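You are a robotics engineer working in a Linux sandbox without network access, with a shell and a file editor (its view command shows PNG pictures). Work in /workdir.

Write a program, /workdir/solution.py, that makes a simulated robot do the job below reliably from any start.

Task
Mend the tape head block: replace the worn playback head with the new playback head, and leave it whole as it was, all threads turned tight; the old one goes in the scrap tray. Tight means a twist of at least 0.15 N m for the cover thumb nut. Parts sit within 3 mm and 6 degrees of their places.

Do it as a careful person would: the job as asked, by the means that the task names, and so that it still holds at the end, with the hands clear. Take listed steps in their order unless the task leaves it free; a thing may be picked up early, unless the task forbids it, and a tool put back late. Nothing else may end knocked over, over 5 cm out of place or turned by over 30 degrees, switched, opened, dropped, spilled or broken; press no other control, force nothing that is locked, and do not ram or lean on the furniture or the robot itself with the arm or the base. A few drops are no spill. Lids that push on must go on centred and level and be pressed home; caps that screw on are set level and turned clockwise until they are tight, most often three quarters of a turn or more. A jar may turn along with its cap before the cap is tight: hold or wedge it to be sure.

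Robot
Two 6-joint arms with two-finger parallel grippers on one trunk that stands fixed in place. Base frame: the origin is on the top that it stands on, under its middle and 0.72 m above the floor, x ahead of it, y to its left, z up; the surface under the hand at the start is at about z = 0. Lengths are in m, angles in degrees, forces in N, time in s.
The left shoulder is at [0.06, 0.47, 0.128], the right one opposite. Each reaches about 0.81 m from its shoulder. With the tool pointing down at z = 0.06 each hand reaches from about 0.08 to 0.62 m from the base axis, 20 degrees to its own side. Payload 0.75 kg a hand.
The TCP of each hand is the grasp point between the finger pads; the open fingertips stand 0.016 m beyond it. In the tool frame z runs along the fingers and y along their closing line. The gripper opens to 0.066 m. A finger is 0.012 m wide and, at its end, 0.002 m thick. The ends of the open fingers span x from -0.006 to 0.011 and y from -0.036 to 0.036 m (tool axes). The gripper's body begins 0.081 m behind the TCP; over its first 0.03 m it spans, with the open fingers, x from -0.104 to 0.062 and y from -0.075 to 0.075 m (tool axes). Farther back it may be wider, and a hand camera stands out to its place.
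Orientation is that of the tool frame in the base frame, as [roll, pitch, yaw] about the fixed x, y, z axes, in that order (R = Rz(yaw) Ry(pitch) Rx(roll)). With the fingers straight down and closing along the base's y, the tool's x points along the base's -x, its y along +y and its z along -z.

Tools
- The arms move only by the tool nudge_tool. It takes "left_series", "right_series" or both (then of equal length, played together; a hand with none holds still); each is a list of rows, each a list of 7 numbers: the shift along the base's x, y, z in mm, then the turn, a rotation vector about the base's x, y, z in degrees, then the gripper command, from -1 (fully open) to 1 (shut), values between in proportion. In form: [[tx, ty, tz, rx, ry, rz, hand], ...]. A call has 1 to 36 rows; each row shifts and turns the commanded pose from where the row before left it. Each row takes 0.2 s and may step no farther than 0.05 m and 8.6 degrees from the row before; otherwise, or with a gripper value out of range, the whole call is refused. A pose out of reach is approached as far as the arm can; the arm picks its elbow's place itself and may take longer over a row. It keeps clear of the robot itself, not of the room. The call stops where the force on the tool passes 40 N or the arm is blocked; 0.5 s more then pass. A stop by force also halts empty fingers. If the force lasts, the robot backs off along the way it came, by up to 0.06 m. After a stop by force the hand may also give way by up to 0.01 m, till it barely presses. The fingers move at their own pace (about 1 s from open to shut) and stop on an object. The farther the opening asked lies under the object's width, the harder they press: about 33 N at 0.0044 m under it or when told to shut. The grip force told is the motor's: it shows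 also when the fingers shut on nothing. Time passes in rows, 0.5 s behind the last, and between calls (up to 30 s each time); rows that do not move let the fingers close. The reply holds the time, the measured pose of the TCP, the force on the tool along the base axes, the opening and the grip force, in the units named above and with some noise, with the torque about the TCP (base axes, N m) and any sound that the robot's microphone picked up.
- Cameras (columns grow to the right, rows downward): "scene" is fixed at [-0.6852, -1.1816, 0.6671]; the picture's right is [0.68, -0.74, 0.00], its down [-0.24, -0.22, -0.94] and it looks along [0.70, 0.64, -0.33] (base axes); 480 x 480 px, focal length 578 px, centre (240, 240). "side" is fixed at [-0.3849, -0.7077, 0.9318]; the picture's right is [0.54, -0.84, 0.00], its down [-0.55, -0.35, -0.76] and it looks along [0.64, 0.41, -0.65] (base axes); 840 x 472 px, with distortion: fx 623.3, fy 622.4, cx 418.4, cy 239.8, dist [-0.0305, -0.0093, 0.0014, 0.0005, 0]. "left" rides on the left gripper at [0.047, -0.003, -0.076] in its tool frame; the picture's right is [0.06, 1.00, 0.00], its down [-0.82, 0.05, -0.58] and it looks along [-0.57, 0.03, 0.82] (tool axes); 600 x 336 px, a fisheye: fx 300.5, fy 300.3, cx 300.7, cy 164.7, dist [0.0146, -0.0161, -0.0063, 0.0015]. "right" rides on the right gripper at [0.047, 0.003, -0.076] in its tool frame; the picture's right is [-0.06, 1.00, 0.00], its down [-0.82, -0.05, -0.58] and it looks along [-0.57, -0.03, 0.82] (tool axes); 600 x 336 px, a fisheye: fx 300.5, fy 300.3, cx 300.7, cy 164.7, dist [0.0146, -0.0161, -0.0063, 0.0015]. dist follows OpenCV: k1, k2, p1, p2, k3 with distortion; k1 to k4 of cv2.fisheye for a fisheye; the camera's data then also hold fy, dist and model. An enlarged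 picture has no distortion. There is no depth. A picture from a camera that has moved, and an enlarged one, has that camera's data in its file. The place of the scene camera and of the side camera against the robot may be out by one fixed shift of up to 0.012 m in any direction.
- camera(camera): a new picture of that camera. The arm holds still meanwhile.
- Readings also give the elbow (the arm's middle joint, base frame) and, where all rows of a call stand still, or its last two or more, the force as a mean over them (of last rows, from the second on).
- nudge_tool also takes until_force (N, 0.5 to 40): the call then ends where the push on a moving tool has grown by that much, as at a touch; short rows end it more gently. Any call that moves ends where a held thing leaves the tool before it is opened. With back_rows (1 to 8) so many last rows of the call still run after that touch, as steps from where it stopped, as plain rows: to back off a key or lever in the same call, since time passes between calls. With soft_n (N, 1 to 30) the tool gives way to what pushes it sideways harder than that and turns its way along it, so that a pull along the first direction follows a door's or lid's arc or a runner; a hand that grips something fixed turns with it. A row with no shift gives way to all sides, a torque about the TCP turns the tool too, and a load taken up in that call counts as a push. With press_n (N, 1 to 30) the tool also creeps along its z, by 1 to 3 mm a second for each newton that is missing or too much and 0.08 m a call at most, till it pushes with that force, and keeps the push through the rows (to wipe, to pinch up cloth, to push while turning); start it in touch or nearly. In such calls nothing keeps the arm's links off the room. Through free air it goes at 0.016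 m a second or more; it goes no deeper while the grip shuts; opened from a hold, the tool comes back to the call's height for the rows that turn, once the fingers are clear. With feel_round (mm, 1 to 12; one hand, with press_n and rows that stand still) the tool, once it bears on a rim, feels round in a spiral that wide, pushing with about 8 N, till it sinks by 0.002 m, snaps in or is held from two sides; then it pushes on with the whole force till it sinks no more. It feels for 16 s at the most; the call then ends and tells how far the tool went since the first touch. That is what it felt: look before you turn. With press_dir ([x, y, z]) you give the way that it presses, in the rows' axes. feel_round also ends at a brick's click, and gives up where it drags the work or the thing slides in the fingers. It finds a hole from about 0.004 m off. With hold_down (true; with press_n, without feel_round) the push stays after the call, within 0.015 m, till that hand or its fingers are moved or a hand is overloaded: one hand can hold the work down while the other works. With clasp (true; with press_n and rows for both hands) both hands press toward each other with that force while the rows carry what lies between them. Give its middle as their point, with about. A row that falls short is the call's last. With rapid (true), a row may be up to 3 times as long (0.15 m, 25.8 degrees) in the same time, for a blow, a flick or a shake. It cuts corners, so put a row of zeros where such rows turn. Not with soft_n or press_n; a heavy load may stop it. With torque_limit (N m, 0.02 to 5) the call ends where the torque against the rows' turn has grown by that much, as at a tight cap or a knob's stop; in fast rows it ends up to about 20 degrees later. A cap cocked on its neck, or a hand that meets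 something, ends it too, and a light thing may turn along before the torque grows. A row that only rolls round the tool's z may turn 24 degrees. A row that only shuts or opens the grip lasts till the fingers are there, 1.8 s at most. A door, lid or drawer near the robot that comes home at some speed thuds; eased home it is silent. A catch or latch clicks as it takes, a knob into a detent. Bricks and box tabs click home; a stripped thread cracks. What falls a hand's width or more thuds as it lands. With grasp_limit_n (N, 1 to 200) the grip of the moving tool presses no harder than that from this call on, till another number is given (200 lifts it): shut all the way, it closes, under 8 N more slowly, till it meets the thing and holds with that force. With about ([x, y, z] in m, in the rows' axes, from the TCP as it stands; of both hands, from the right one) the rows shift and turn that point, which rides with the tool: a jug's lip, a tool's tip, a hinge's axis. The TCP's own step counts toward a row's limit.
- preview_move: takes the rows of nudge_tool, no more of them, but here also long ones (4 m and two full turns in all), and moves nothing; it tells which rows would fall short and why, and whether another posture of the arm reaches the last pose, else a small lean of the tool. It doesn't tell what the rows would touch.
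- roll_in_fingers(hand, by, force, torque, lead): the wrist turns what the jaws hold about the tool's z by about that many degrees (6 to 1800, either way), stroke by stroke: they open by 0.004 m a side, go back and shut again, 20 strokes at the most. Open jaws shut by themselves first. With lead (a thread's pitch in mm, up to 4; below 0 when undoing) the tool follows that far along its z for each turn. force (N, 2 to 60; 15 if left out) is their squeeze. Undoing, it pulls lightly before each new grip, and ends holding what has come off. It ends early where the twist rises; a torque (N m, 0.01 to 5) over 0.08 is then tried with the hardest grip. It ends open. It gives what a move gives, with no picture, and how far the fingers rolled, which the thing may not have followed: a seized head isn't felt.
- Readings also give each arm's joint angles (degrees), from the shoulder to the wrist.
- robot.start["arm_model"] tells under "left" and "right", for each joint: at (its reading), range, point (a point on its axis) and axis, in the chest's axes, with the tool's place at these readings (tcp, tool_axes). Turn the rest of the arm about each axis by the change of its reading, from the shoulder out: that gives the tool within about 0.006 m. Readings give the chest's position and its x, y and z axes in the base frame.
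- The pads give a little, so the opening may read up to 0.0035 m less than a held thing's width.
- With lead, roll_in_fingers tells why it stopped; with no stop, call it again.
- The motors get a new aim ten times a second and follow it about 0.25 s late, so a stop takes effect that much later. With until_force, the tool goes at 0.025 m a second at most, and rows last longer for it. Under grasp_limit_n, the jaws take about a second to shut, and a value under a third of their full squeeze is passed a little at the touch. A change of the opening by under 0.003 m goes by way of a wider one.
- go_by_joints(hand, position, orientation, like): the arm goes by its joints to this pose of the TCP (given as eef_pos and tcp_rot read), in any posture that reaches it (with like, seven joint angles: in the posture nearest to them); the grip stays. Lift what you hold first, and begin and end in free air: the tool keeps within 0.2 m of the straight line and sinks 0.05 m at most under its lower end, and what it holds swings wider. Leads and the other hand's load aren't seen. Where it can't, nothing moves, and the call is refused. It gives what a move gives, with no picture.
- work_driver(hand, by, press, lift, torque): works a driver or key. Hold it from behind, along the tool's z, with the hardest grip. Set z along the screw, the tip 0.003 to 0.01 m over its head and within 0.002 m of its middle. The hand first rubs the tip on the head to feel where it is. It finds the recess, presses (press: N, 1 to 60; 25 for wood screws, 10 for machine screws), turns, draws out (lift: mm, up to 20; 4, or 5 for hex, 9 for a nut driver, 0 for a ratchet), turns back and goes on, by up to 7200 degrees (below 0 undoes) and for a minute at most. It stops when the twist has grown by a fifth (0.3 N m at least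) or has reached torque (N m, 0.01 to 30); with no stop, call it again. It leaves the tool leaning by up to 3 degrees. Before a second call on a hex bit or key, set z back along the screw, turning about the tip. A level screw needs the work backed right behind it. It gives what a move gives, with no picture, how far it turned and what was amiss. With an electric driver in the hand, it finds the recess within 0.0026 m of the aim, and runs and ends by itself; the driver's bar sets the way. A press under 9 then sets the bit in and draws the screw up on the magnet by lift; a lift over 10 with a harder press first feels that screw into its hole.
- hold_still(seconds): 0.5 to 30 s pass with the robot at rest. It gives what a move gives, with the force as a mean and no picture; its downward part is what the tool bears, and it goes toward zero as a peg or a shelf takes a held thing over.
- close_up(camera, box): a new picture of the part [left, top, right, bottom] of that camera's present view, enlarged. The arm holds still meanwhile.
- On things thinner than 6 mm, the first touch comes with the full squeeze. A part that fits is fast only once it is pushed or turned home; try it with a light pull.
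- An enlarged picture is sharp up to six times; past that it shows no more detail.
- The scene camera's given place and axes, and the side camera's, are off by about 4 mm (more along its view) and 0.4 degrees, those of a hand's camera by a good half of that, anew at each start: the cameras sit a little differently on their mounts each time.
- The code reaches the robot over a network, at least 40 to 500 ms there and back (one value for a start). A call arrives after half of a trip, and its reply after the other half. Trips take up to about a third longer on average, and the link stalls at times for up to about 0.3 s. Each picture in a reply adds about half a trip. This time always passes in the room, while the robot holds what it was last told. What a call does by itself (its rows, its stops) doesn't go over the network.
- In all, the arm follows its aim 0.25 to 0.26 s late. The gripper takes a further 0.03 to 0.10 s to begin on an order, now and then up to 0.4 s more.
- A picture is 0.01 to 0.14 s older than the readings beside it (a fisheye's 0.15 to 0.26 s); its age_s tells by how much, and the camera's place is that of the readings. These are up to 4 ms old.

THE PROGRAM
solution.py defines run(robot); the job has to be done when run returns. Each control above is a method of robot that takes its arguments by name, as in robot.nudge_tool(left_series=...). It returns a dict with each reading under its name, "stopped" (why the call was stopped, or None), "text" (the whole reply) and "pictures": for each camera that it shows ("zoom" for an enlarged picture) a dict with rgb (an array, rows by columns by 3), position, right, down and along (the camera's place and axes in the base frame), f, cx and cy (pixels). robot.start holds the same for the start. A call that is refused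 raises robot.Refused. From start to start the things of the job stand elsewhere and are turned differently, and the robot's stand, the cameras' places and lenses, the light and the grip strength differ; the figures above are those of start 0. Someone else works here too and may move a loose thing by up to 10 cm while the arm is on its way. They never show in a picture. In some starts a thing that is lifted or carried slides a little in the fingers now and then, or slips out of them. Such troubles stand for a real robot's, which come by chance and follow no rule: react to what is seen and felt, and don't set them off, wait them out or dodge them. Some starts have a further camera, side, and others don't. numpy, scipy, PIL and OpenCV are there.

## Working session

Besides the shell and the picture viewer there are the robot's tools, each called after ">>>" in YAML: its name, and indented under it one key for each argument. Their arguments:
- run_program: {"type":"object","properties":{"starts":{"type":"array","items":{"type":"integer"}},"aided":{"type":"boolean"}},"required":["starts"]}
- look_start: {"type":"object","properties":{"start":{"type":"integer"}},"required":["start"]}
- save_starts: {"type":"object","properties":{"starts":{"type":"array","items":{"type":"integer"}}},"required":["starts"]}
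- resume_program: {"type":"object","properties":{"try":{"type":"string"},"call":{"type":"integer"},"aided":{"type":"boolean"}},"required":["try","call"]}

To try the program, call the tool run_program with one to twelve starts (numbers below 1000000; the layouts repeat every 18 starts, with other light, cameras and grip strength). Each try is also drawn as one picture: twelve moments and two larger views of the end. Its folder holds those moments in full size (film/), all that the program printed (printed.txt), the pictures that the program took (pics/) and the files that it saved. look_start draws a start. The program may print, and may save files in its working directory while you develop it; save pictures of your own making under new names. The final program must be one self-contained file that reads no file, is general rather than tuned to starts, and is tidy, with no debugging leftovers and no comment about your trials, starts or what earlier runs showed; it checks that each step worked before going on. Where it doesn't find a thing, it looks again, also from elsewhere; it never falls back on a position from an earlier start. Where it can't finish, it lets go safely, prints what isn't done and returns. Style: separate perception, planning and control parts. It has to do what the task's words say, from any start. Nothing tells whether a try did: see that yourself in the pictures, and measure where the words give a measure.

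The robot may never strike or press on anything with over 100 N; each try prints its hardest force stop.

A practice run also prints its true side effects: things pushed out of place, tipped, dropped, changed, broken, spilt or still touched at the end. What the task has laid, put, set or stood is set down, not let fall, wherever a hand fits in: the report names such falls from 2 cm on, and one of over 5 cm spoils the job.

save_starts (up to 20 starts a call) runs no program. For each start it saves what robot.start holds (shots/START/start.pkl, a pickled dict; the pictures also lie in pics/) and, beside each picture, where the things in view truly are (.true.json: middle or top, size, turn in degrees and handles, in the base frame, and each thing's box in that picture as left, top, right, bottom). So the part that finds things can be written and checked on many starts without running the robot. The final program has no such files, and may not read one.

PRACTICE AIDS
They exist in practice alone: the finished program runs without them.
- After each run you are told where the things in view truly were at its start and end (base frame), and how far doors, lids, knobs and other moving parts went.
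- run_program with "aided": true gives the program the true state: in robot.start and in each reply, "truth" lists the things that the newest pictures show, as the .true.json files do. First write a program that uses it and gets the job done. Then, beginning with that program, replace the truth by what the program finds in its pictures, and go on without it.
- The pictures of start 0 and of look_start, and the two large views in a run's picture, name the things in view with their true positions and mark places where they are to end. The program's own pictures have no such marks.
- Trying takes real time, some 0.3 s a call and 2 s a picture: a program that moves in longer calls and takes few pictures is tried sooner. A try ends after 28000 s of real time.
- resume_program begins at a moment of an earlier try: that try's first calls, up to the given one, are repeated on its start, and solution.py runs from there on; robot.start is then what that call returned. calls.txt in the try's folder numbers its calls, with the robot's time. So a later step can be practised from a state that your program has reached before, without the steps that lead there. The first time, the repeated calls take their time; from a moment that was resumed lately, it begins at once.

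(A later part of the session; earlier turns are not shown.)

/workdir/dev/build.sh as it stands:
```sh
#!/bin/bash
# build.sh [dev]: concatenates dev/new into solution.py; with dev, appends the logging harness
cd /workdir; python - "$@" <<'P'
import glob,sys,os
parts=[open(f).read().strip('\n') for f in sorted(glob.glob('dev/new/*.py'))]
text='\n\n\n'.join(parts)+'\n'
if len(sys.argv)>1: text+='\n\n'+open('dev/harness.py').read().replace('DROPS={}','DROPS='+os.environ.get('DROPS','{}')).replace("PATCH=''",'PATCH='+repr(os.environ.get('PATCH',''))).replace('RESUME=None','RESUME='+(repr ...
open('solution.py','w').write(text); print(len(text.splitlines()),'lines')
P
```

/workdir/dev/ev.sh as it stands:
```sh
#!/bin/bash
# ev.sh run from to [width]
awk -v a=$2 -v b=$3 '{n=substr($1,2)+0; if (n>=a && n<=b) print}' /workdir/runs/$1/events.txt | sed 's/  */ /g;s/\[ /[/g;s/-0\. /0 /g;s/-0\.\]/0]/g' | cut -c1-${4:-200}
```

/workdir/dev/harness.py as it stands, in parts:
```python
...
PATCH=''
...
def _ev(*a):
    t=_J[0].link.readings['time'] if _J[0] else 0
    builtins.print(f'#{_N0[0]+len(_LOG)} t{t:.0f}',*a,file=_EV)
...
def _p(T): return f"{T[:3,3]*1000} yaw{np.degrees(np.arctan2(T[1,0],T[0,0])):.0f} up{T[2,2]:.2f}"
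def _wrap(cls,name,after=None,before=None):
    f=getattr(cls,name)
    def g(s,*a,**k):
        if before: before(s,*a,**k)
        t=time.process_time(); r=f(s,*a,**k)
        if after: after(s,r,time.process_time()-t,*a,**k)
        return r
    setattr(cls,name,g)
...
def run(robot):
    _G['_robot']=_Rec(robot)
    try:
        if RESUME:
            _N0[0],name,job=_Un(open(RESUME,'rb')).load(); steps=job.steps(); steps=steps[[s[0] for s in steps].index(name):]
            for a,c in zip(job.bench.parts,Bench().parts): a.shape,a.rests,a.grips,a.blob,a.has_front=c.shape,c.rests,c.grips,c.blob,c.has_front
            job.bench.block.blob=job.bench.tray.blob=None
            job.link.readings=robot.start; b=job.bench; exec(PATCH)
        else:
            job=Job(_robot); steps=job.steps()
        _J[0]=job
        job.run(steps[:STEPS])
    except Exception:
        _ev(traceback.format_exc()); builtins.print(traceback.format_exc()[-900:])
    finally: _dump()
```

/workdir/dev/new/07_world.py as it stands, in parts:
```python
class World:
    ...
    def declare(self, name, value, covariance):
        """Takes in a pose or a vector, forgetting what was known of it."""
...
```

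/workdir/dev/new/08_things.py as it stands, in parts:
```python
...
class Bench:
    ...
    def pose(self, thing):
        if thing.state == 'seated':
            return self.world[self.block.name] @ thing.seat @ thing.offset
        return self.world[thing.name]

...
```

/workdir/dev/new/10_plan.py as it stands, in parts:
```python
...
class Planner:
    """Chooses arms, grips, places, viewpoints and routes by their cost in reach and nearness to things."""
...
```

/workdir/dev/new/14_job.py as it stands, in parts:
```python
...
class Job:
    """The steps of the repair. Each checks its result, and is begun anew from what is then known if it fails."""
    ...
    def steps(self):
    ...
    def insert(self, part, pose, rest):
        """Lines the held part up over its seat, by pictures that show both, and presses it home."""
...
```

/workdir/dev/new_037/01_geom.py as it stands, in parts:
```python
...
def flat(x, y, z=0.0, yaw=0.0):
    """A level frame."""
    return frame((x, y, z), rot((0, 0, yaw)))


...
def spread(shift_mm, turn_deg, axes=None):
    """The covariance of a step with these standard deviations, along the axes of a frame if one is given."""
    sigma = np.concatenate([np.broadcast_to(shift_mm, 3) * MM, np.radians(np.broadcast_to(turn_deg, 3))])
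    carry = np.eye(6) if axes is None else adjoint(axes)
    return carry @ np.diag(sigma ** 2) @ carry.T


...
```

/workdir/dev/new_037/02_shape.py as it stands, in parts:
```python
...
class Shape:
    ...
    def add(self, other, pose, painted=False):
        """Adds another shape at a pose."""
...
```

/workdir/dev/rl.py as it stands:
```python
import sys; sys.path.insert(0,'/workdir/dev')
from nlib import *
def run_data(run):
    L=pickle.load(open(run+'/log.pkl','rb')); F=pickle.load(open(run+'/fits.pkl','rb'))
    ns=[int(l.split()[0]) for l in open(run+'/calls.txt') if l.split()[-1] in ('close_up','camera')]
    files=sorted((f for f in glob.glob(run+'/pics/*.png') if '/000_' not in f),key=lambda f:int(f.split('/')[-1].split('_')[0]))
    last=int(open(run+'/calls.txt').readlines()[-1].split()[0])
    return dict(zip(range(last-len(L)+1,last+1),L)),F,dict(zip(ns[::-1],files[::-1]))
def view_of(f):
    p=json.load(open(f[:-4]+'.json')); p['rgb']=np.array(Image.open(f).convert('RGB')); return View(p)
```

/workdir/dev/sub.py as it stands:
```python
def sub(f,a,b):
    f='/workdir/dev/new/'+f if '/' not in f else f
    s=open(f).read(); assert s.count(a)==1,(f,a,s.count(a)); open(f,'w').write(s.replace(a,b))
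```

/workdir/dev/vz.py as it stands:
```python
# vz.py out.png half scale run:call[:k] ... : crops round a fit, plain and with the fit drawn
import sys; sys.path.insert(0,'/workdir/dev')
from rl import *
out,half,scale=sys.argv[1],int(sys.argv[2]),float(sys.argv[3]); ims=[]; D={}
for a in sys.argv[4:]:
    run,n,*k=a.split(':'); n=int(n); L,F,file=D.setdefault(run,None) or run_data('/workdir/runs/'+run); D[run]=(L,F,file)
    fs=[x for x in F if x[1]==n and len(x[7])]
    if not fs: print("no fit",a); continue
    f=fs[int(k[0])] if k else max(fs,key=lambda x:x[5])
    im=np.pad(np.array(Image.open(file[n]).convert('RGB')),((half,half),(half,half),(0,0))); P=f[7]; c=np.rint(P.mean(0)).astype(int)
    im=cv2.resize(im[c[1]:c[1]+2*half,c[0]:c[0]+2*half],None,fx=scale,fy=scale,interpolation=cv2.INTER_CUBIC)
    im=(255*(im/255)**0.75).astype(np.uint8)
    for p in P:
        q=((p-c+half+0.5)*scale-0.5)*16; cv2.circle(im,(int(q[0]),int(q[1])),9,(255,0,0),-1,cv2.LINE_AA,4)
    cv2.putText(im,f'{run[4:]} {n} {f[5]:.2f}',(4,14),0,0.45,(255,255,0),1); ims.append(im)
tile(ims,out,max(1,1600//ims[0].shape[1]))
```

>>> resume_program:
  try: "037_start241"
  call: 346
  aided: true

```text
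start 241: the program ran to its end; ended at 2005 s after 347 calls; force stops 2, the hardest at 45 N; side effects: none; picture: runs/038_start241/film.png
truly, at the start (base frame, m): head block plate middle [0.353, -0.142, 0.037], turned -42.0 degrees; tape guide middle [0.266, -0.119, 0.032], turned -42.0 degrees; tape guide middle [0.384, -0.226, 0.032], turned -42.0 degrees; hum shield middle [0.388, -0.174, 0.037], turned -42.0 degrees; head cover middle [0.353, -0.142, 0.067], turned -42.0 degrees; erase head middle [0.317, -0.11, 0.035], turned -42.0 degrees; record head middle [0.353, -0.142, 0.035], turned -42.0 degrees; playback head middle [0.347, -0.313, 0.025], turned 35.0 degrees; cover thumb nut middle [0.287, -0.083, 0.069], turned -42.0 degrees; cover thumb nut middle [0.418, -0.201, 0.069], turned -42.0 degrees; worn playback head middle [0.388, -0.174, 0.035], turned -42.0 degrees; scrap top [0.269, 0.081, 0.004], turned -98.0 degrees; scrap tray middle [0.269, 0.081, 0.011], turned -98.0 degrees; spare head board middle [0.311, -0.335, 0.009], turned -106.0 degrees; head block leaflet middle [0.549, -0.517, 0.133], turned -90.0 degrees
truly, at the end (base frame, m): head block plate middle [0.354, -0.14, 0.037], turned -41.0 degrees; tape guide middle [0.267, -0.119, 0.032], turned -41.0 degrees; tape guide middle [0.387, -0.224, 0.032], turned -47.0 degrees; hum shield middle [0.342, -0.193, 0.037], turned -49.0 degrees; head cover middle [0.162, -0.215, 0.009], turned -56.0 degrees; erase head middle [0.318, -0.109, 0.035], turned -41.0 degrees; record head middle [0.354, -0.14, 0.035], turned -41.0 degrees; playback head middle [0.39, -0.172, 0.035], turned -41.0 degrees; cover thumb nut middle [0.199, -0.183, 0.008], turned 51.0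 degrees; cover thumb nut middle [0.416, 0.103, 0.008], turned 151.0 degrees; worn playback head middle [0.271, 0.081, 0.02], turned -7.0 degrees; scrap top [0.269, 0.081, 0.004], turned -98.0 degrees; spare head board middle [0.311, -0.335, 0.009], turned -106.0 degrees; head block leaflet middle [0.549, -0.517, 0.133], turned -90.0 degrees
#503 Could not fit the new head yet: the new head was not found.
#623 Could not fit the new head yet: the new head was not found.
#692 The head block is mended.
```

```bash
cd /workdir; dev/ev.sh 038_start241 340 700 190 | grep -v "settle\|swing\|colour"
```

```text
#349 t946 STEP fit the new head cpu1
#353 t961 examine new head [376.9 -183.9 16. ] False 0.22/69[-0.2 -0.4 1.3][-0.4 -0.5 1. ] False cpu3
#361 t996 examine new head [303.6 -328.3 0. ] False 0.54/89 0.54/89 0.24/103 0.36/74 0.38/78 0.31/102 0.40/87 0.26/79 0.32/105 0.42/74 0.35/83 0.33/99 0.31/80 0.49/75 0.36/100 0.43/76 0.41/7
#369 t1036 fits 0.60/61 0.60/61 0.58/91 0.68/79 0.59/51 0.53/80 0.51/79 0.58/50 0.45/82 0.37/80 0.54/61 0.38/78 0.41/76
#369 t1036 see new head r True 0.59/61[2.1 0.6 0.4][1. 0.3 0.2] [363.6 -306.3 10.1] yaw-13 up-0.02
#369 t1036 see new head r True 0.55/88[0.2 0.7 0 ][0.3 -0.1 -0.1] [363.8 -306.7 10. ] yaw-6 up-0.02
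#369 t1036 examine new head [379.2 -313. 0. ] True [364. -306.5 11.3] yaw-14 up-0.02 cpu9
#369 t1036 plan new head right halt [67.7 -224. 10.8] yaw180 up0.00 grip z [-1. 0. 0] q [85. -5. 139. 0. 46. -95.] cpu11.6
#372 t1064 see new head r True 0.52/73[1.6 0. 0.9][0.3 0.3 0.1] 0.53/73[1.5 0.2 0.9][1. 0.3 0.1] [364.1 -306.5 11.2] yaw-16 up-0.02
#374 t1068 see new head r True 0.57/92[0.7 0.4 0.5][0.1 0.1 0.2] [364.1 -306.8 11.2] yaw-21 up-0.02
#376 t1072 closed new head 0.0206 33.3
#378 t1074 see held r True 0.63/82[0.2 0.2 0.5][0. 0.7 0 ] [-13.3 0.1 11.3] yaw-179 up-0.01
#378 t1074 plan new head right halt [105.9 -124.1 10.8] yaw-150 up0.00 grip z [-1. 0 0] q [80. 13. 116. 1. 52. -130.] cpu10.8
#380 t1092 see held r True 0.58/82[0.2 0. 0.3][-0.1 -0.1 -0.1] [-13.3 0.1 11.3] yaw-176 up-0.01
#385 t1101 descend 0.0 0.7,0.3,6.8 0.6,-1.3,4.5 1.1,-1.7,4.1 1.4,-1.9,4.1 F [4, 11, 8, 4]
#387 t1104 descend 5 1.4,-2.0,4.2 1.8,-2.4,3.9 F [8, 3]
#395 t1124 examine new head [120.4 -113. 0. ] False 0.33/86 0.30/74 0.33/73 0.52/76 0.38/65 0.33/76 0.59/69 0.27/85 0.29/83 0.58/72 0.29/65 0.26/78 0.52/75 0.33/86 0.26/86 0.33/78 False cpu8
#403 t1154 examine new head [227.9 -122. 16. ] False 0.39/73 0.39/73 0.27/49 0.29/71 0.38/74 0.22/48 0.35/73 0.21/66 0.20/70 0.20/106 0.34/63 0.20/78 0.20/104 0.33/71 0.24/79 0.23/110 0.28/7
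#407 t1172 examine new head [196.1 -179.7 16. ] False 0.21/81[0.2 0.6 0.4][-0.5 0.5 -0.2] False cpu2
#411 t1188 examine new head [112.5 -176.4 0. ] False 0.26/82[4. 1.1 0.8][0.1 -2.5 1.2] False cpu2
#431 t1236 fits 0.39/78 0.32/77 0.47/82 0.27/74 0.38/67 0.47/75 0.39/65 0.34/79 0.35/75 0.39/87 0.31/69 0.41/79 0.30/81 0.29/78 0.32/83 0.27/79 0.28/78 0.30/84 0.33/84 0.27/79 0.32/82 0.27/8
#431 t1236 see new head r False 0.34/70[1.3 -2.5 1.3][-0.4 -0.4 0.2] 0.37/68[3.1 0.6 3.2][0.2 -2.9 -0.2] [102.8 -118.4 10.3] yaw-61 up-0.01
#431 t1236 see new head r False 0.33/78[1. -2. 0.8][0.3 0 -1.2] 0.38/68[0.8 2.4 -3.4][-0.5 0.9 -0.9] [102.8 -118.4 10.3] yaw-61 up-0.01
#431 t1236 examine new head [132. -92. 0.] False False cpu10
#439 t1271 examine new head [173. -216.6 0. ] False 0.33/66 0.25/88 0.34/88 0.45/80 0.20/72 0.34/81 0.38/90 0.33/66 0.34/70 0.35/74 0.33/68 0.32/79 0.26/71 0.15/76 0.32/87 0.32/102 0.14/67 0
#443 t1291 examine new head [266.8 -74. 16. ] False 0.14/89[-0.1 -1.4 0.1][-0.5 -0.2 -1.1] False cpu2
#445 t1297 examine new head [196. -188. 0.] False 0.17/77[0.1 0.2 -1.2][0.2 0.7 -1.4] False cpu2
#447 t1304 examine new head [408. 92. 0.] False 0.27/67[-0.1 0.7 1.6][-1.1 0 0 ] False cpu2
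#469 t1365 examine new head [149.4 -206.9 0. ] False 0.32/71 0.25/74 0.37/90 0.27/70 0.25/77 0.27/97 0.36/87 0.35/79 0.34/87 0.15/69 0.13/77 0.15/71 0.29/56 0.26/78 0.33/84 0.34/88 False cpu
#473 t1386 examine new head [163.4 -239.2 0. ] False 0.30/70[-1.4 1.3 -0.6][-0.5 1.8 0.8] False cpu2
#489 t1422 examine new head [216. -288. 0.] False 0.17/89[0.1 0.5 -0.3][1.5 0.1 -2.5] False cpu2
#497 t1450 examine new head [299.5 -335.3 0. ] False 0.50/75 0.50/75 0.23/103 0.30/74 0.27/80 0.30/95 0.34/72 0.50/75 0.27/108 0.37/86 0.28/78 0.39/111 0.28/81 0.46/75 0.29/100 0.41/80 False
#501 t1468 examine new head [327. -187.5 16. ] False 0.28/79[2. -0.1 0.7][0.1 -1.5 0.7] False cpu2
#503 t1474 examine new head [444. -196. 0.] False 0.18/62[0.7 0 -0.3][0.1 0.1 0. ] False cpu2
#503 t1474 ** Could not fit the new head yet: the new head was not found.
#511 t1502 examine new head [120.4 -113. 0. ] False 0.34/73 0.34/73 0.31/77 0.50/73 0.34/75 0.34/79 0.51/66 0.30/84 0.29/84 0.54/65 0.22/77 0.35/81 0.44/70 0.24/79 0.27/81 0.37/67 False cpu9
#515 t1520 examine new head [182. -186.5 16. ] False 0.21/81[0.3 0.3 0.3][0.1 0.2 0 ] False cpu2
#523 t1554 examine new head [164.7 -234.7 0. ] False 0.35/72 0.15/73 0.37/89 0.38/94 0.20/75 0.33/82 0.18/91 0.17/72 0.33/86 0.32/103 0.35/72 0.31/79 0.30/73 0.23/81 0.22/78 0.25/82 False cp
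#531 t1584 examine new head [144.2 -92.4 0. ] False 0.30/72 0.30/72 0.34/76 0.55/65 0.27/67 0.33/72 0.53/72 0.27/77 0.29/83 0.58/65 0.25/71 0.29/78 0.53/66 False cpu5
#549 t1626 examine new head [267.8 -74.1 16. ] False 0.23/75[-0.1 1. -0.3][3.4 0.1 0.7] False cpu1
#553 t1639 examine new head [196.6 -182.1 16. ] False 0.22/72[-0.1 0.2 1.5][0.8 0.1 0.1] False cpu1
#555 t1645 examine new head [408. 92. 0.] False 0.28/83[1.1 0.9 1.1][-0.5 0.7 -0.4] False cpu1
#562 t1668 examine new head [316. 128. 0.] False 0.35/52 0.21/45 0.17/38 0.34/48 0.24/77 0.23/51 0.42/74 0.09/72 0.21/64 0.29/65 0.30/34 0.02/28 0.37/56 0.24/58 0.18/56 0.19/62 0.12/80 0.13/
#583 t1723 examine new head [149.4 -206.8 0. ] False 0.33/70 0.24/73 0.38/91 0.39/68 0.26/76 0.29/96 0.18/97 0.35/77 0.32/85 0.19/70 0.26/69 0.30/79 0.28/56 0.27/76 0.34/84 0.33/94 0.43/72 0
#587 t1741 examine new head [-2.7 -62.6 0. ] False 0.19/57[0.3 -0.1 0.3][0.1 -0.8 0 ] False cpu1
#593 t1759 examine new head [196. -188. 0.] False 0.34/37 0.13/44 0.20/82 0.19/90 0.18/37 0.31/93 0.34/61 0.18/72 0.23/76 0.34/51 0.14/44 0.25/79 0.17/91 0.20/41 0.28/84 0.21/66 0.18/64 0.16
#609 t1793 examine new head [220. -288. 0.] False 0.24/75[0.9 -0.9 0.7][-1.5 0.3 0.9] False cpu1
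#617 t1816 examine new head [299.2 -335.5 0. ] False 0.50/74 0.26/78 0.24/102 0.38/64 0.29/79 0.38/101 0.34/70 0.50/74 0.24/104 0.36/70 0.47/74 0.39/95 0.42/74 False cpu5
#621 t1829 examine new head [317.2 -199.9 16. ] False 0.27/71[0.8 -1.2 -0.6][0 -0.1 0.4] False cpu1
#623 t1833 examine new head [444. -196. 0.] False 0.21/73[0.4 0.2 -0.1][0 -1.7 0.3] False cpu1
#623 t1833 ** Could not fit the new head yet: the new head was not found.
#631 t1854 fits 0.46/74 0.46/74 0.40/62 0.50/67 0.36/72 0.38/68 0.53/73 0.42/81 0.39/69 0.57/65 0.42/78 0.32/65 0.55/67 0.32/82 0.30/73 0.38/69
#631 t1854 see new head r True 0.46/75[-2.6 -0.7 -1.1][-0.7 0.7 -0.2] 0.46/75[-2.8 -0.7 -1.2][-0.6 1.1 -0.2] [105. -119.2 14.2] yaw-60 up-0.01
#631 t1854 see new head r True 0.38/63[0.4 2.6 0.8][-0.1 0. 0.1] 0.37/63[0.7 1.7 0.3][-0.2 -0.1 0 ] [105.2 -119.4 14.1] yaw-60 up-0.01
#631 t1854 examine new head [120.4 -113. 0. ] True [105.1 -120. 11.5] yaw-60 up0.00 cpu7
#631 t1854 plan new head right halt [120. -116. 0.] yaw120 up1.00 grip z [0 0.6 -0.8] q [67. 32. 91. 23. 90. 30.] cpu2.4
#634 t1871 see new head r True 0.50/62[0.1 -1.3 4.3][0.1 0. -0.2] 0.50/62[-0.1 -1.2 4.4][0.2 0.3 -0.2] [105.1 -120.1 11.5] yaw-60 up0.00
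#636 t1874 see new head r True 0.47/78[0.2 -0.7 3.8][0 0.2 -0.2] 0.46/78[0 -0.5 3.6][0. 0.7 -0.2] [105.2 -120.1 11.5] yaw-60 up0.00
#640 t1882 closed new head 0.0235 32.7
#642 t1884 see held r False 0.36/55 0.53/57 0.53/56 [-12.4 0 30. ] yaw90 up-0.77
#642 t1884 plan new head right halt [120. -116. 0.] yaw120 up1.00 grip z [0 0.6 -0.8] q [67. 32. 92. 23. 90. 30.] cpu2.3
#644 t1894 see held r True 0.42/57 0.43/57 0.45/57 [-11.7 0 30.4] yaw90 up-0.76
#649 t1904 descend 0.0 5.1,-1.2,6.8 1.6,-1.0,2.0 0.0,-0.3,0.5 -0.3,0.6,0.8 F [-1, 1, 6, 4]
#657 t1928 fits 0.76/71 0.76/71 0.67/74 0.75/62 0.52/76 0.37/80 0.49/69 0.43/77 0.42/78 0.46/69
#657 t1928 see new head r True 0.67/74[-0.8 0. -1.9][0. -0.1 0.1] [125.7 -111.2 -0.9] yaw30 up1.00
#657 t1928 see new head r True 0.75/62[0.2 -0.7 -1.2][-0.1 0. -0.3] [125.8 -111.1 -0.7] yaw30 up1.00
#657 t1928 examine new head [120.3 -115. 0. ] True [125.8 -111.1 -0.7] yaw30 up1.00 cpu6
#657 t1928 plan new head right final [382.7 -176.2 18.5] yaw-42 up1.00 grip z [0. 0. -1.] q [42. 23. 94. 0. 64. -6.] cpu0.3
#659 t1938 see new head r True 0.63/60[0 0.3 -0.3][0 0. 0.1] [125.7 -111.1 -0.7] yaw30 up1.00
#661 t1941 see new head r True 0.73/77[-0.1 0 -0.7][0. 0. 0.1] [125.7 -111.3 -0.7] yaw30 up1.00
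#665 t1949 closed new head 0.0209 33.2
#667 t1951 see held r True 0.70/49[0. 0.2 -1. ][-0.3 -0.2 0.3] [2.7 0 32.1] yaw-90 up-1.00
#667 t1951 plan new head right final [382.8 -176.2 18.5] yaw-42 up1.00 grip z [0 0. -1.] q [42. 22. 94. 0. 64. -6.] cpu0.3
#669 t1956 see held r True 0.80/49[0 0.3 -0.9][-0.1 -0.1 0.1] [2.7 0. 32.2] yaw-90 up-1.00
#669 t1956 see head block r True 0.70/382[0 0.4 -0.3][-0.1 0 0.3] [347.2 -144. -0.4] yaw-42 up1.00
#671 t1959 see held r True 0.80/49[0 0.4 -1. ][0 -0.1 0.1] [2.7 0. 32.2] yaw-90 up-1.00
#671 t1959 see head block r True 0.73/312[-0.1 -0.2 -0.2][-0.1 0. 0. ] [347.1 -144. -0.4] yaw-42 up1.00
#684 t1983 descend 0 -1.1,-0.1,10.8 -0.6,0.4,6.1 -0.5,0.6,4.0 -0.6,0.5,3.1 -0.6,0.3,2.2 F [1, -3, -1, -3, -3]
#685 t1983 ! ['heard: snap'] None
#686 t1986 descend 7 -0.6,0.3,2.2 -0.7,0.3,-0.3 F [-3, -1]
#690 t1993 see head block r True 0.67/570[-0.2 0.3 -0.3][-0.1 0. 0 ] [347.2 -143.7 -0.5] yaw-42 up1.00
#692 t1998 see head block r True 0.67/550[-0.2 0 -0.1][-0.1 0.1 0.1] [347.2 -143.6 -0.5] yaw-42 up1.00
#692 t1998 seating new head 0.65/65 0.63/65 0.43/69 0.39/68 0.36/65 0.37/66 0.45/62 0.40/62 [-0.2 0.2 0.1 -0.2 -0.1 -0.3]
#692 t1998 ** The head block is mended.
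#692 t1998 STEP free the hands cpu341
#692 t1998 STEP clear the hands cpu341
```

View /workdir/runs/038_start241/film.png

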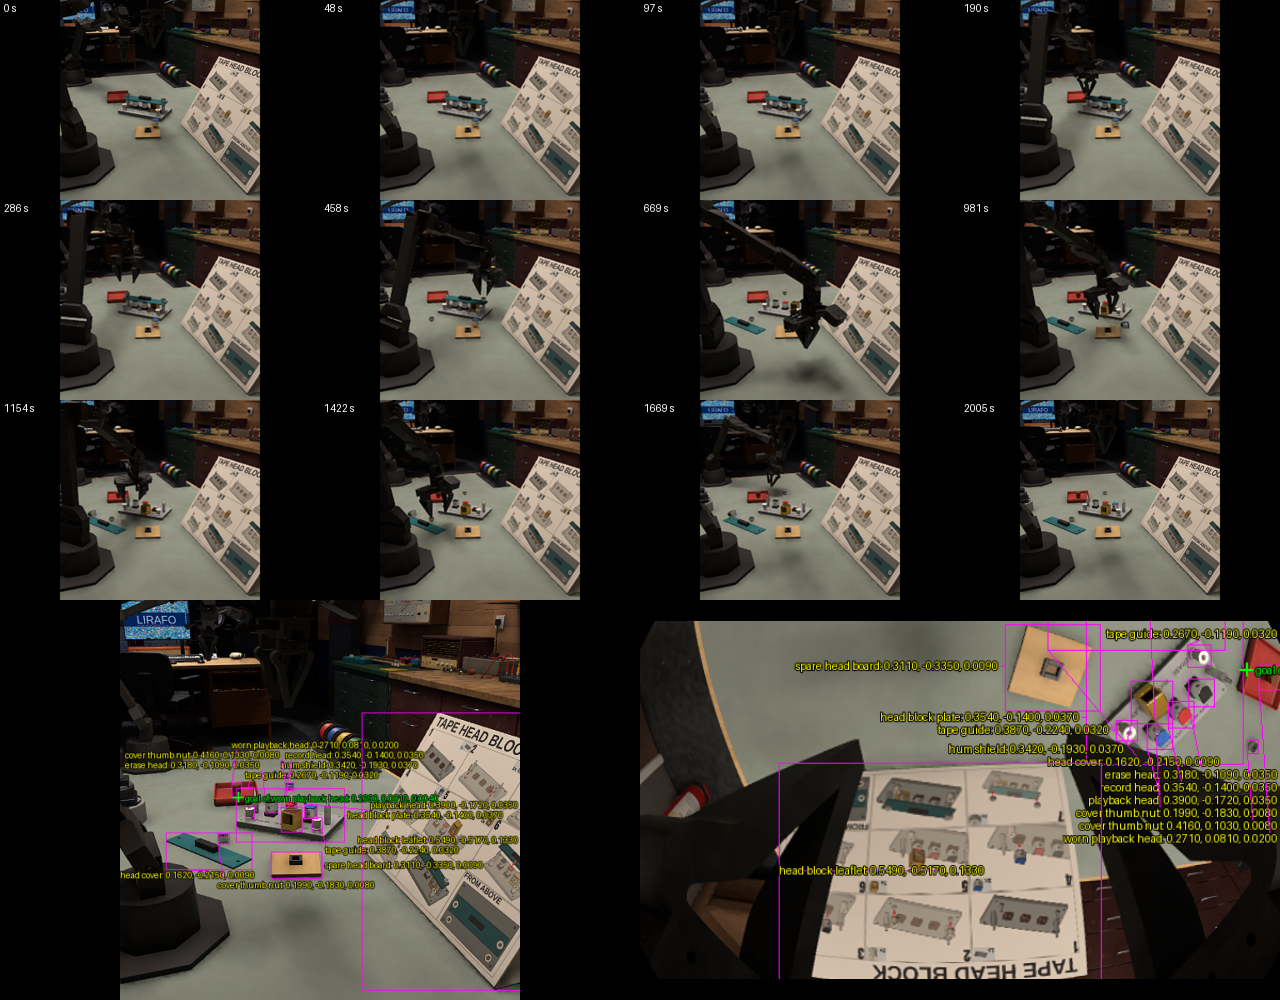

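```bash
cd /workdir; grep -n "!" runs/038_start241/events.txt | head; dev/ev.sh 038_start241 386 396 400 | grep -v "settle\|swing"; python dev/vz.py /tmp/a.png 70 2.8 038_start241:365 038_start241:367 038_start241:369 038_start241:378 038_start241:391 038_start241:393 038_start241:395 038_start241:627 038_start241:629 038_start241:631 038_start241:642 038_start241:653
```

```text
281:#685 t1983   ! ['heard: snap'] None
#387 t1104 descend 5 1.4,-2.0,4.2 1.8,-2.4,3.9 F [8, 3]
#395 t1124 colour 0.89
#395 t1124 colour 0.81
#395 t1124 colour 0.88
#395 t1124 examine new head [120.4 -113. 0. ] False 0.33/86 0.30/74 0.33/73 0.52/76 0.38/65 0.33/76 0.59/69 0.27/85 0.29/83 0.58/72 0.29/65 0.26/78 0.52/75 0.33/86 0.26/86 0.33/78 False cpu8
```

View /tmp/a.png

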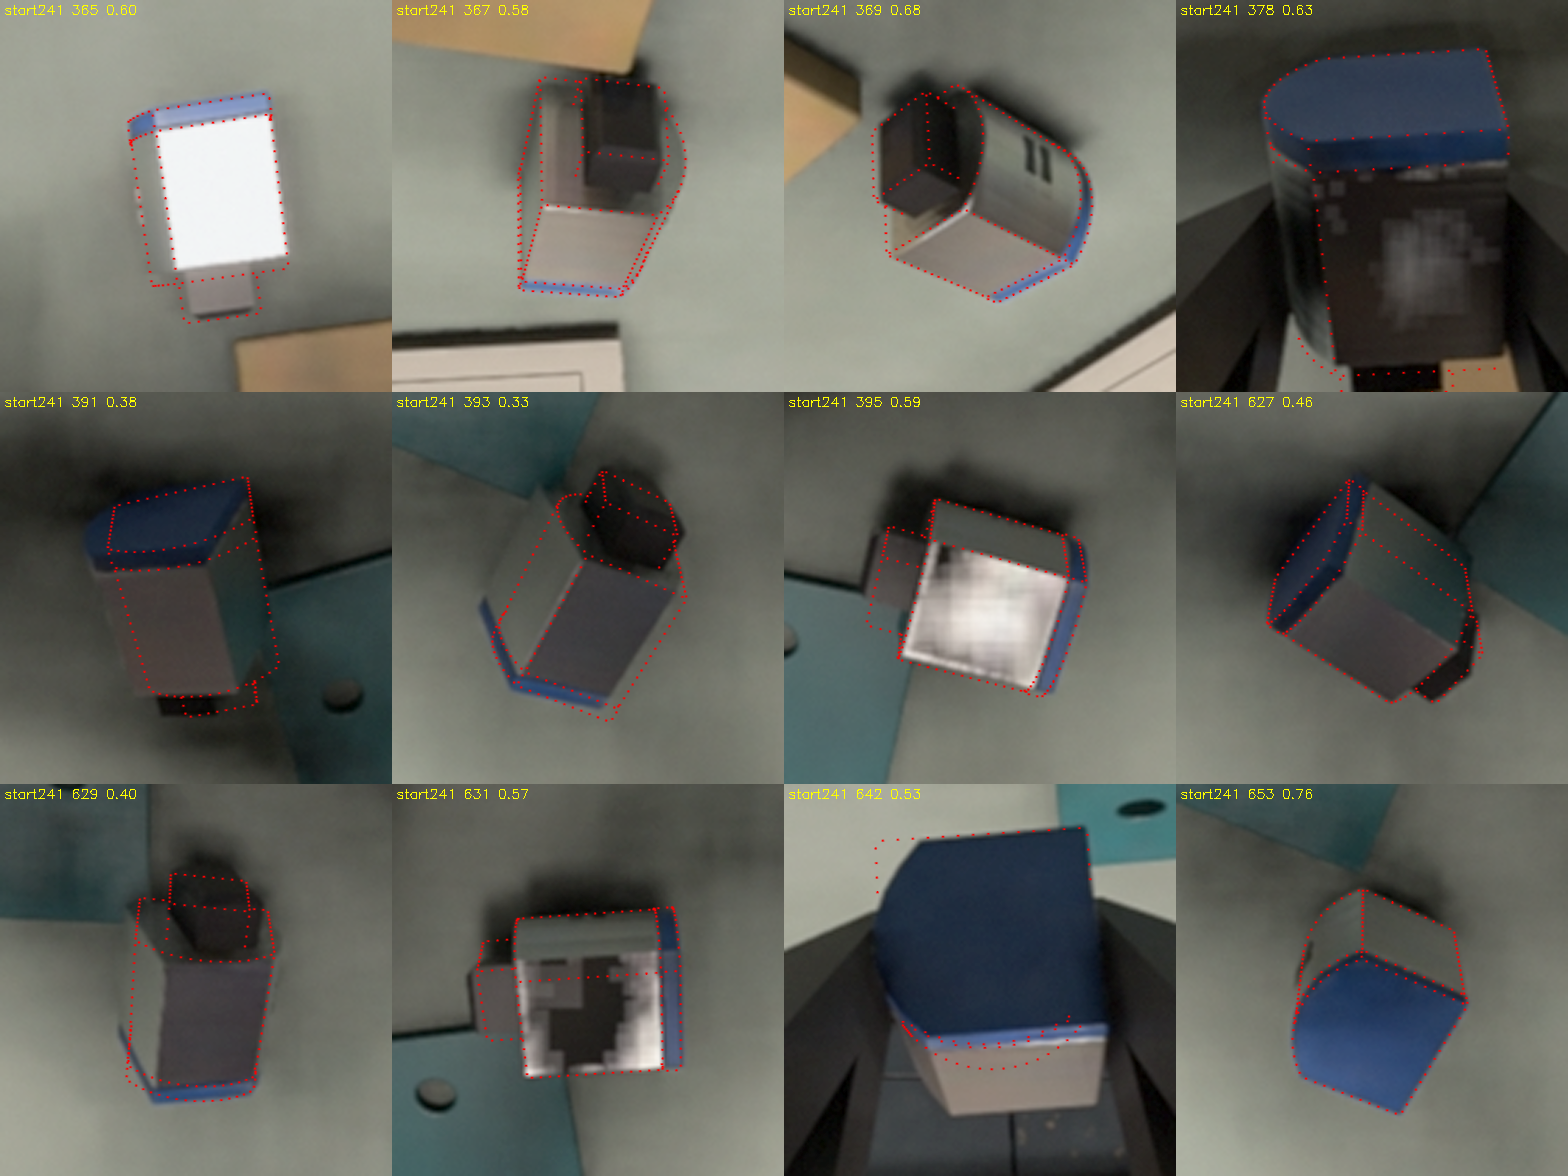

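```bash
cd /workdir; python - <<'E'
import sys; sys.path.insert(0,'dev')
from sub import sub
sub('/workdir/dev/harness.py',"job=Job(_robot); steps=job.steps()\n","job=Job(_robot); steps=job.steps(); exec(PATCH,_G)\n")
E
cat > /tmp/patch_drag.py <<'E'
_done=set(); _tk=Planner.taking
def _taking(s,p):
    if _STEP[0].startswith(('fit','tighten the first')) and p.name not in _done and p.name!='hum shield':
        _done.add(p.name); _ev('FORCE drag',p.name,_p(s.bench.pose(p))); return 100
    return _tk(s,p)
Planner.taking=_taking
def _turn(s,p,*a):
    if p.name=='hum shield' and 'yaw' not in _done and p.state=='loose':
        _done.add('yaw'); k=int(time.time())%3+1; w=s.bench.world; w.declare(p.name,w[p.name]@flat(0,0,0,90*k),spread(1.5,1)); _ev('FORCE yaw',90*k)
_wrap(Job,'put_on',None,_turn)
E
PATCH="$(cat /tmp/patch_drag.py)" dev/build.sh dev
```

```text
2547 lines
```

>>> run_program:
  starts: [252,255,259,264]
  aided: true

```text
start 252: the program ran to its end; ended at 1289 s after 577 calls; force stops 0; side effects: none; picture: runs/039_start252/film.png
truly, at the start (base frame, m): head block plate middle [0.138, -0.105, 0.037], turned -97.0 degrees; tape guide middle [0.107, -0.021, 0.032], turned -97.0 degrees; tape guide middle [0.088, -0.18, 0.032], turned -97.0 degrees; hum shield middle [0.133, -0.153, 0.037], turned -97.0 degrees; head cover middle [0.138, -0.105, 0.067], turned -97.0 degrees; erase head middle [0.144, -0.057, 0.035], turned -97.0 degrees; record head middle [0.138, -0.105, 0.035], turned -97.0 degrees; playback head middle [0.318, -0.068, 0.016], turned 35.0 degrees; cover thumb nut middle [0.149, -0.018, 0.069], turned -97.0 degrees; cover thumb nut middle [0.128, -0.192, 0.069], turned -97.0 degrees; scrap top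 [0.287, 0.104, 0.004], turned -101.0 degrees; spare head board middle [0.243, -0.31, 0.009], turned -89.0 degrees; head block leaflet middle [0.62, -0.521, 0.133], turned -89.0 degrees; scrap tray middle [0.287, 0.104, 0.011], turned -101.0 degrees
truly, at the end (base frame, m): head block plate middle [0.138, -0.105, 0.037], turned -97.0 degrees; tape guide middle [0.107, -0.021, 0.032], turned -97.0 degrees; tape guide middle [0.088, -0.18, 0.032], turned -97.0 degrees; hum shield middle [0.133, -0.153, 0.037], turned -97.0 degrees; head cover middle [0.139, -0.104, 0.067], turned -97.0 degrees; erase head middle [0.144, -0.057, 0.035], turned -97.0 degrees; record head middle [0.138, -0.105, 0.035], turned -97.0 degrees; playback head middle [0.133, -0.153, 0.036], turned -97.0 degrees; cover thumb nut middle [0.149, -0.018, 0.069], turned -14.0 degrees; cover thumb nut middle [0.128, -0.192, 0.069], turned -75.0 degrees; worn playback head middle [0.29, 0.106, 0.02], turned -10.0 degrees; scrap top [0.287, 0.104, 0.004], turned -101.0 degrees; spare head board middle [0.243, -0.31, 0.009], turned -89.0 degrees; head block leaflet middle [0.62, -0.521, 0.133], turned -89.0 degrees
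truly, parts that move: brown carton left bottom flap turns from 90 (shut) to 0 (open) degrees: 0 at the start, 0 to 0 on the way, 0 at the end; brown carton front bottom flap turns from 90 (shut) to 0 (open) degrees: 0 at the start, 0 to 0 on the way, 0 at the end; brown carton back bottom flap turns from 90 (shut) to 0 (open) degrees: 0 at the start, 0 to 0 on the way, 0 at the end; brown carton right bottom flap turns from 90 (shut) to 0 (open) degrees: -0 at the start, -0 to -0 on the way, -0 at the end
#510 The first nut is tight: 0.30 N m.
#576 The second nut is tight: 0.27 N m.
#576 The head block is mended.

start 255: the program ran to its end; ended at 1429 s after 611 calls; force stops 0; side effects: none; picture: runs/039_start255/film.png
truly, at the start (base frame, m): head block plate middle [0.281, -0.115, 0.037], turned -98.0 degrees; tape guide middle [0.252, -0.03, 0.032], turned -98.0 degrees; tape guide middle [0.229, -0.189, 0.032], turned -98.0 degrees; hum shield middle [0.274, -0.163, 0.037], turned -98.0 degrees; head cover middle [0.281, -0.115, 0.067], turned -98.0 degrees; erase head middle [0.288, -0.068, 0.035], turned -98.0 degrees; record head middle [0.281, -0.115, 0.035], turned -98.0 degrees; playback head middle [0.318, -0.365, 0.011], turned 42.0 degrees; cover thumb nut middle [0.294, -0.028, 0.069], turned -98.0 degrees; cover thumb nut middle [0.268, -0.203, 0.069], turned -98.0 degrees; worn playback head middle [0.274, -0.163, 0.035], turned -98.0 degrees; scrap top [0.256, 0.117, 0.004], turned -80.0 degrees; scrap tray middle [0.256, 0.117, 0.011], turned -80.0 degrees; spare head board middle [0.328, -0.297, 0.009], turned -99.0 degrees; head block leaflet middle [0.562, -0.413, 0.133], turned -93.0 degrees
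truly, at the end (base frame, m): head block plate middle [0.281, -0.115, 0.037], turned -98.0 degrees; tape guide middle [0.252, -0.03, 0.032], turned -98.0 degrees; tape guide middle [0.229, -0.189, 0.032], turned -98.0 degrees; hum shield middle [0.275, -0.163, 0.037], turned -98.0 degrees; head cover middle [0.282, -0.115, 0.067], turned 82.0 degrees; erase head middle [0.288, -0.068, 0.035], turned -98.0 degrees; record head middle [0.281, -0.115, 0.035], turned -98.0 degrees; playback head middle [0.274, -0.163, 0.035], turned -98.0 degrees; cover thumb nut middle [0.294, -0.028, 0.069], turned 11.0 degrees; cover thumb nut middle [0.268, -0.203, 0.069], turned -47.0 degrees; worn playback head middle [0.256, 0.117, 0.02], turned 40.0 degrees; scrap top [0.256, 0.117, 0.004], turned -80.0 degrees; spare head board middle [0.328, -0.297, 0.009], turned -99.0 degrees; head block leaflet middle [0.562, -0.413, 0.133], turned -93.0 degrees
#518 The first nut is tight: 0.27 N m.
#522 Could not tighten the second nut yet: the second nut is not where it was.
#610 The second nut is tight: 0.36 N m.
#610 The head block is mended.

start 259: the program ran to its end; ended at 3369 s after 1229 calls; force stops 0; side effects: none; picture: runs/039_start259/film.png
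truly, at the start (base frame, m): head block plate middle [0.353, -0.142, 0.037], turned -42.0 degrees; tape guide middle [0.266, -0.119, 0.032], turned -42.0 degrees; tape guide middle [0.384, -0.226, 0.032], turned -42.0 degrees; hum shield middle [0.388, -0.174, 0.037], turned -42.0 degrees; head cover middle [0.353, -0.142, 0.067], turned -42.0 degrees; erase head middle [0.317, -0.11, 0.035], turned -42.0 degrees; record head middle [0.353, -0.142, 0.035], turned -42.0 degrees; playback head middle [0.347, -0.313, 0.025], turned 35.0 degrees; cover thumb nut middle [0.287, -0.083, 0.069], turned -42.0 degrees; cover thumb nut middle [0.418, -0.201, 0.069], turned -42.0 degrees; worn playback head middle [0.388, -0.174, 0.035], turned -42.0 degrees; scrap top [0.269, 0.081, 0.004], turned -98.0 degrees; scrap tray middle [0.269, 0.081, 0.011], turned -98.0 degrees; spare head board middle [0.311, -0.335, 0.009], turned -106.0 degrees; head block leaflet middle [0.549, -0.517, 0.133], turned -90.0 degrees
truly, at the end (base frame, m): head block plate middle [0.353, -0.14, 0.037], turned -44.0 degrees; tape guide middle [0.267, -0.114, 0.032], turned -44.0 degrees; tape guide middle [0.382, -0.224, 0.032], turned -44.0 degrees; hum shield middle [0.387, -0.173, 0.037], turned -44.0 degrees; head cover middle [0.353, -0.139, 0.067], turned 136.0 degrees; erase head middle [0.319, -0.106, 0.035], turned -44.0 degrees; record head middle [0.353, -0.14, 0.035], turned -44.0 degrees; playback head middle [0.387, -0.173, 0.036], turned -44.0 degrees; cover thumb nut middle [0.29, -0.079, 0.069], turned 81.0 degrees; cover thumb nut middle [0.417, -0.201, 0.069], turned 40.0 degrees; worn playback head middle [0.254, 0.064, 0.02], turned 112.0 degrees; scrap top [0.269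, 0.081, 0.004], turned -98.0 degrees; spare head board middle [0.311, -0.335, 0.009], turned -106.0 degrees; head block leaflet middle [0.549, -0.517, 0.133], turned -90.0 degrees
#349 Could not fit the new head yet: the new head was not found.
#461 Could not fit the new head yet: the new head was not found.
#561 Could not fit the new head yet: the new head was not found.
#661 Could not fit the new head yet: the new head was not found.
#757 Could not fit the new head yet: the new head was not found.
#865 Could not fit the new head yet: the new head was not found.
#1165 The first nut is tight: 0.30 N m.
#1228 The second nut is tight: 0.31 N m.
#1228 The head block is mended.

start 264: the program ran to its end; ended at 1402 s after 549 calls; force stops 0; side effects: none; picture: runs/039_start264/film.png
truly, at the start (base frame, m): head block plate middle [0.217, -0.097, 0.037], turned -138.0 degrees; tape guide middle [0.248, -0.012, 0.032], turned -138.0 degrees; tape guide middle [0.13, -0.12, 0.032], turned -138.0 degrees; hum shield middle [0.181, -0.129, 0.037], turned -138.0 degrees; head cover middle [0.217, -0.097, 0.067], turned -138.0 degrees; erase head middle [0.252, -0.064, 0.035], turned -138.0 degrees; record head middle [0.217, -0.097, 0.035], turned -138.0 degrees; playback head middle [0.351, -0.269, 0.016], turned -101.0 degrees; cover thumb nut middle [0.282, -0.037, 0.069], turned -138.0 degrees; cover thumb nut middle [0.152, -0.156, 0.069], turned -138.0 degrees; worn playback head middle [0.181, -0.129, 0.035], turned -138.0 degrees; scrap top [0.217, 0.114, 0.004], turned -102.0 degrees; scrap tray middle [0.217, 0.114, 0.011], turned -102.0 degrees; spare head board middle [0.209, -0.286, 0.009], turned -73.0 degrees; head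 block leaflet middle [0.56, -0.548, 0.133], turned -88.0 degrees
truly, at the end (base frame, m): head block plate middle [0.217, -0.096, 0.037], turned -138.0 degrees; tape guide middle [0.248, -0.012, 0.032], turned -138.0 degrees; tape guide middle [0.13, -0.12, 0.032], turned -138.0 degrees; hum shield middle [0.181, -0.128, 0.037], turned -138.0 degrees; head cover middle [0.217, -0.096, 0.067], turned -138.0 degrees; erase head middle [0.252, -0.064, 0.035], turned -138.0 degrees; record head middle [0.217, -0.096, 0.035], turned -138.0 degrees; playback head middle [0.181, -0.129, 0.035], turned -138.0 degrees; cover thumb nut middle [0.282, -0.037, 0.069], turned -59.0 degrees; cover thumb nut middle [0.152, -0.156, 0.069], turned -146.0 degrees; worn playback head middle [0.201, 0.1, 0.02], turned -42.0 degrees; scrap top [0.217, 0.114, 0.004], turned -102.0 degrees; spare head board middle [0.209, -0.286, 0.009], turned -73.0 degrees; head block leaflet middle [0.56, -0.548, 0.133], turned -88.0 degrees
#476 The first nut is tight: 0.28 N m.
#548 The second nut is tight: 0.27 N m.
#548 The head block is mended.
```

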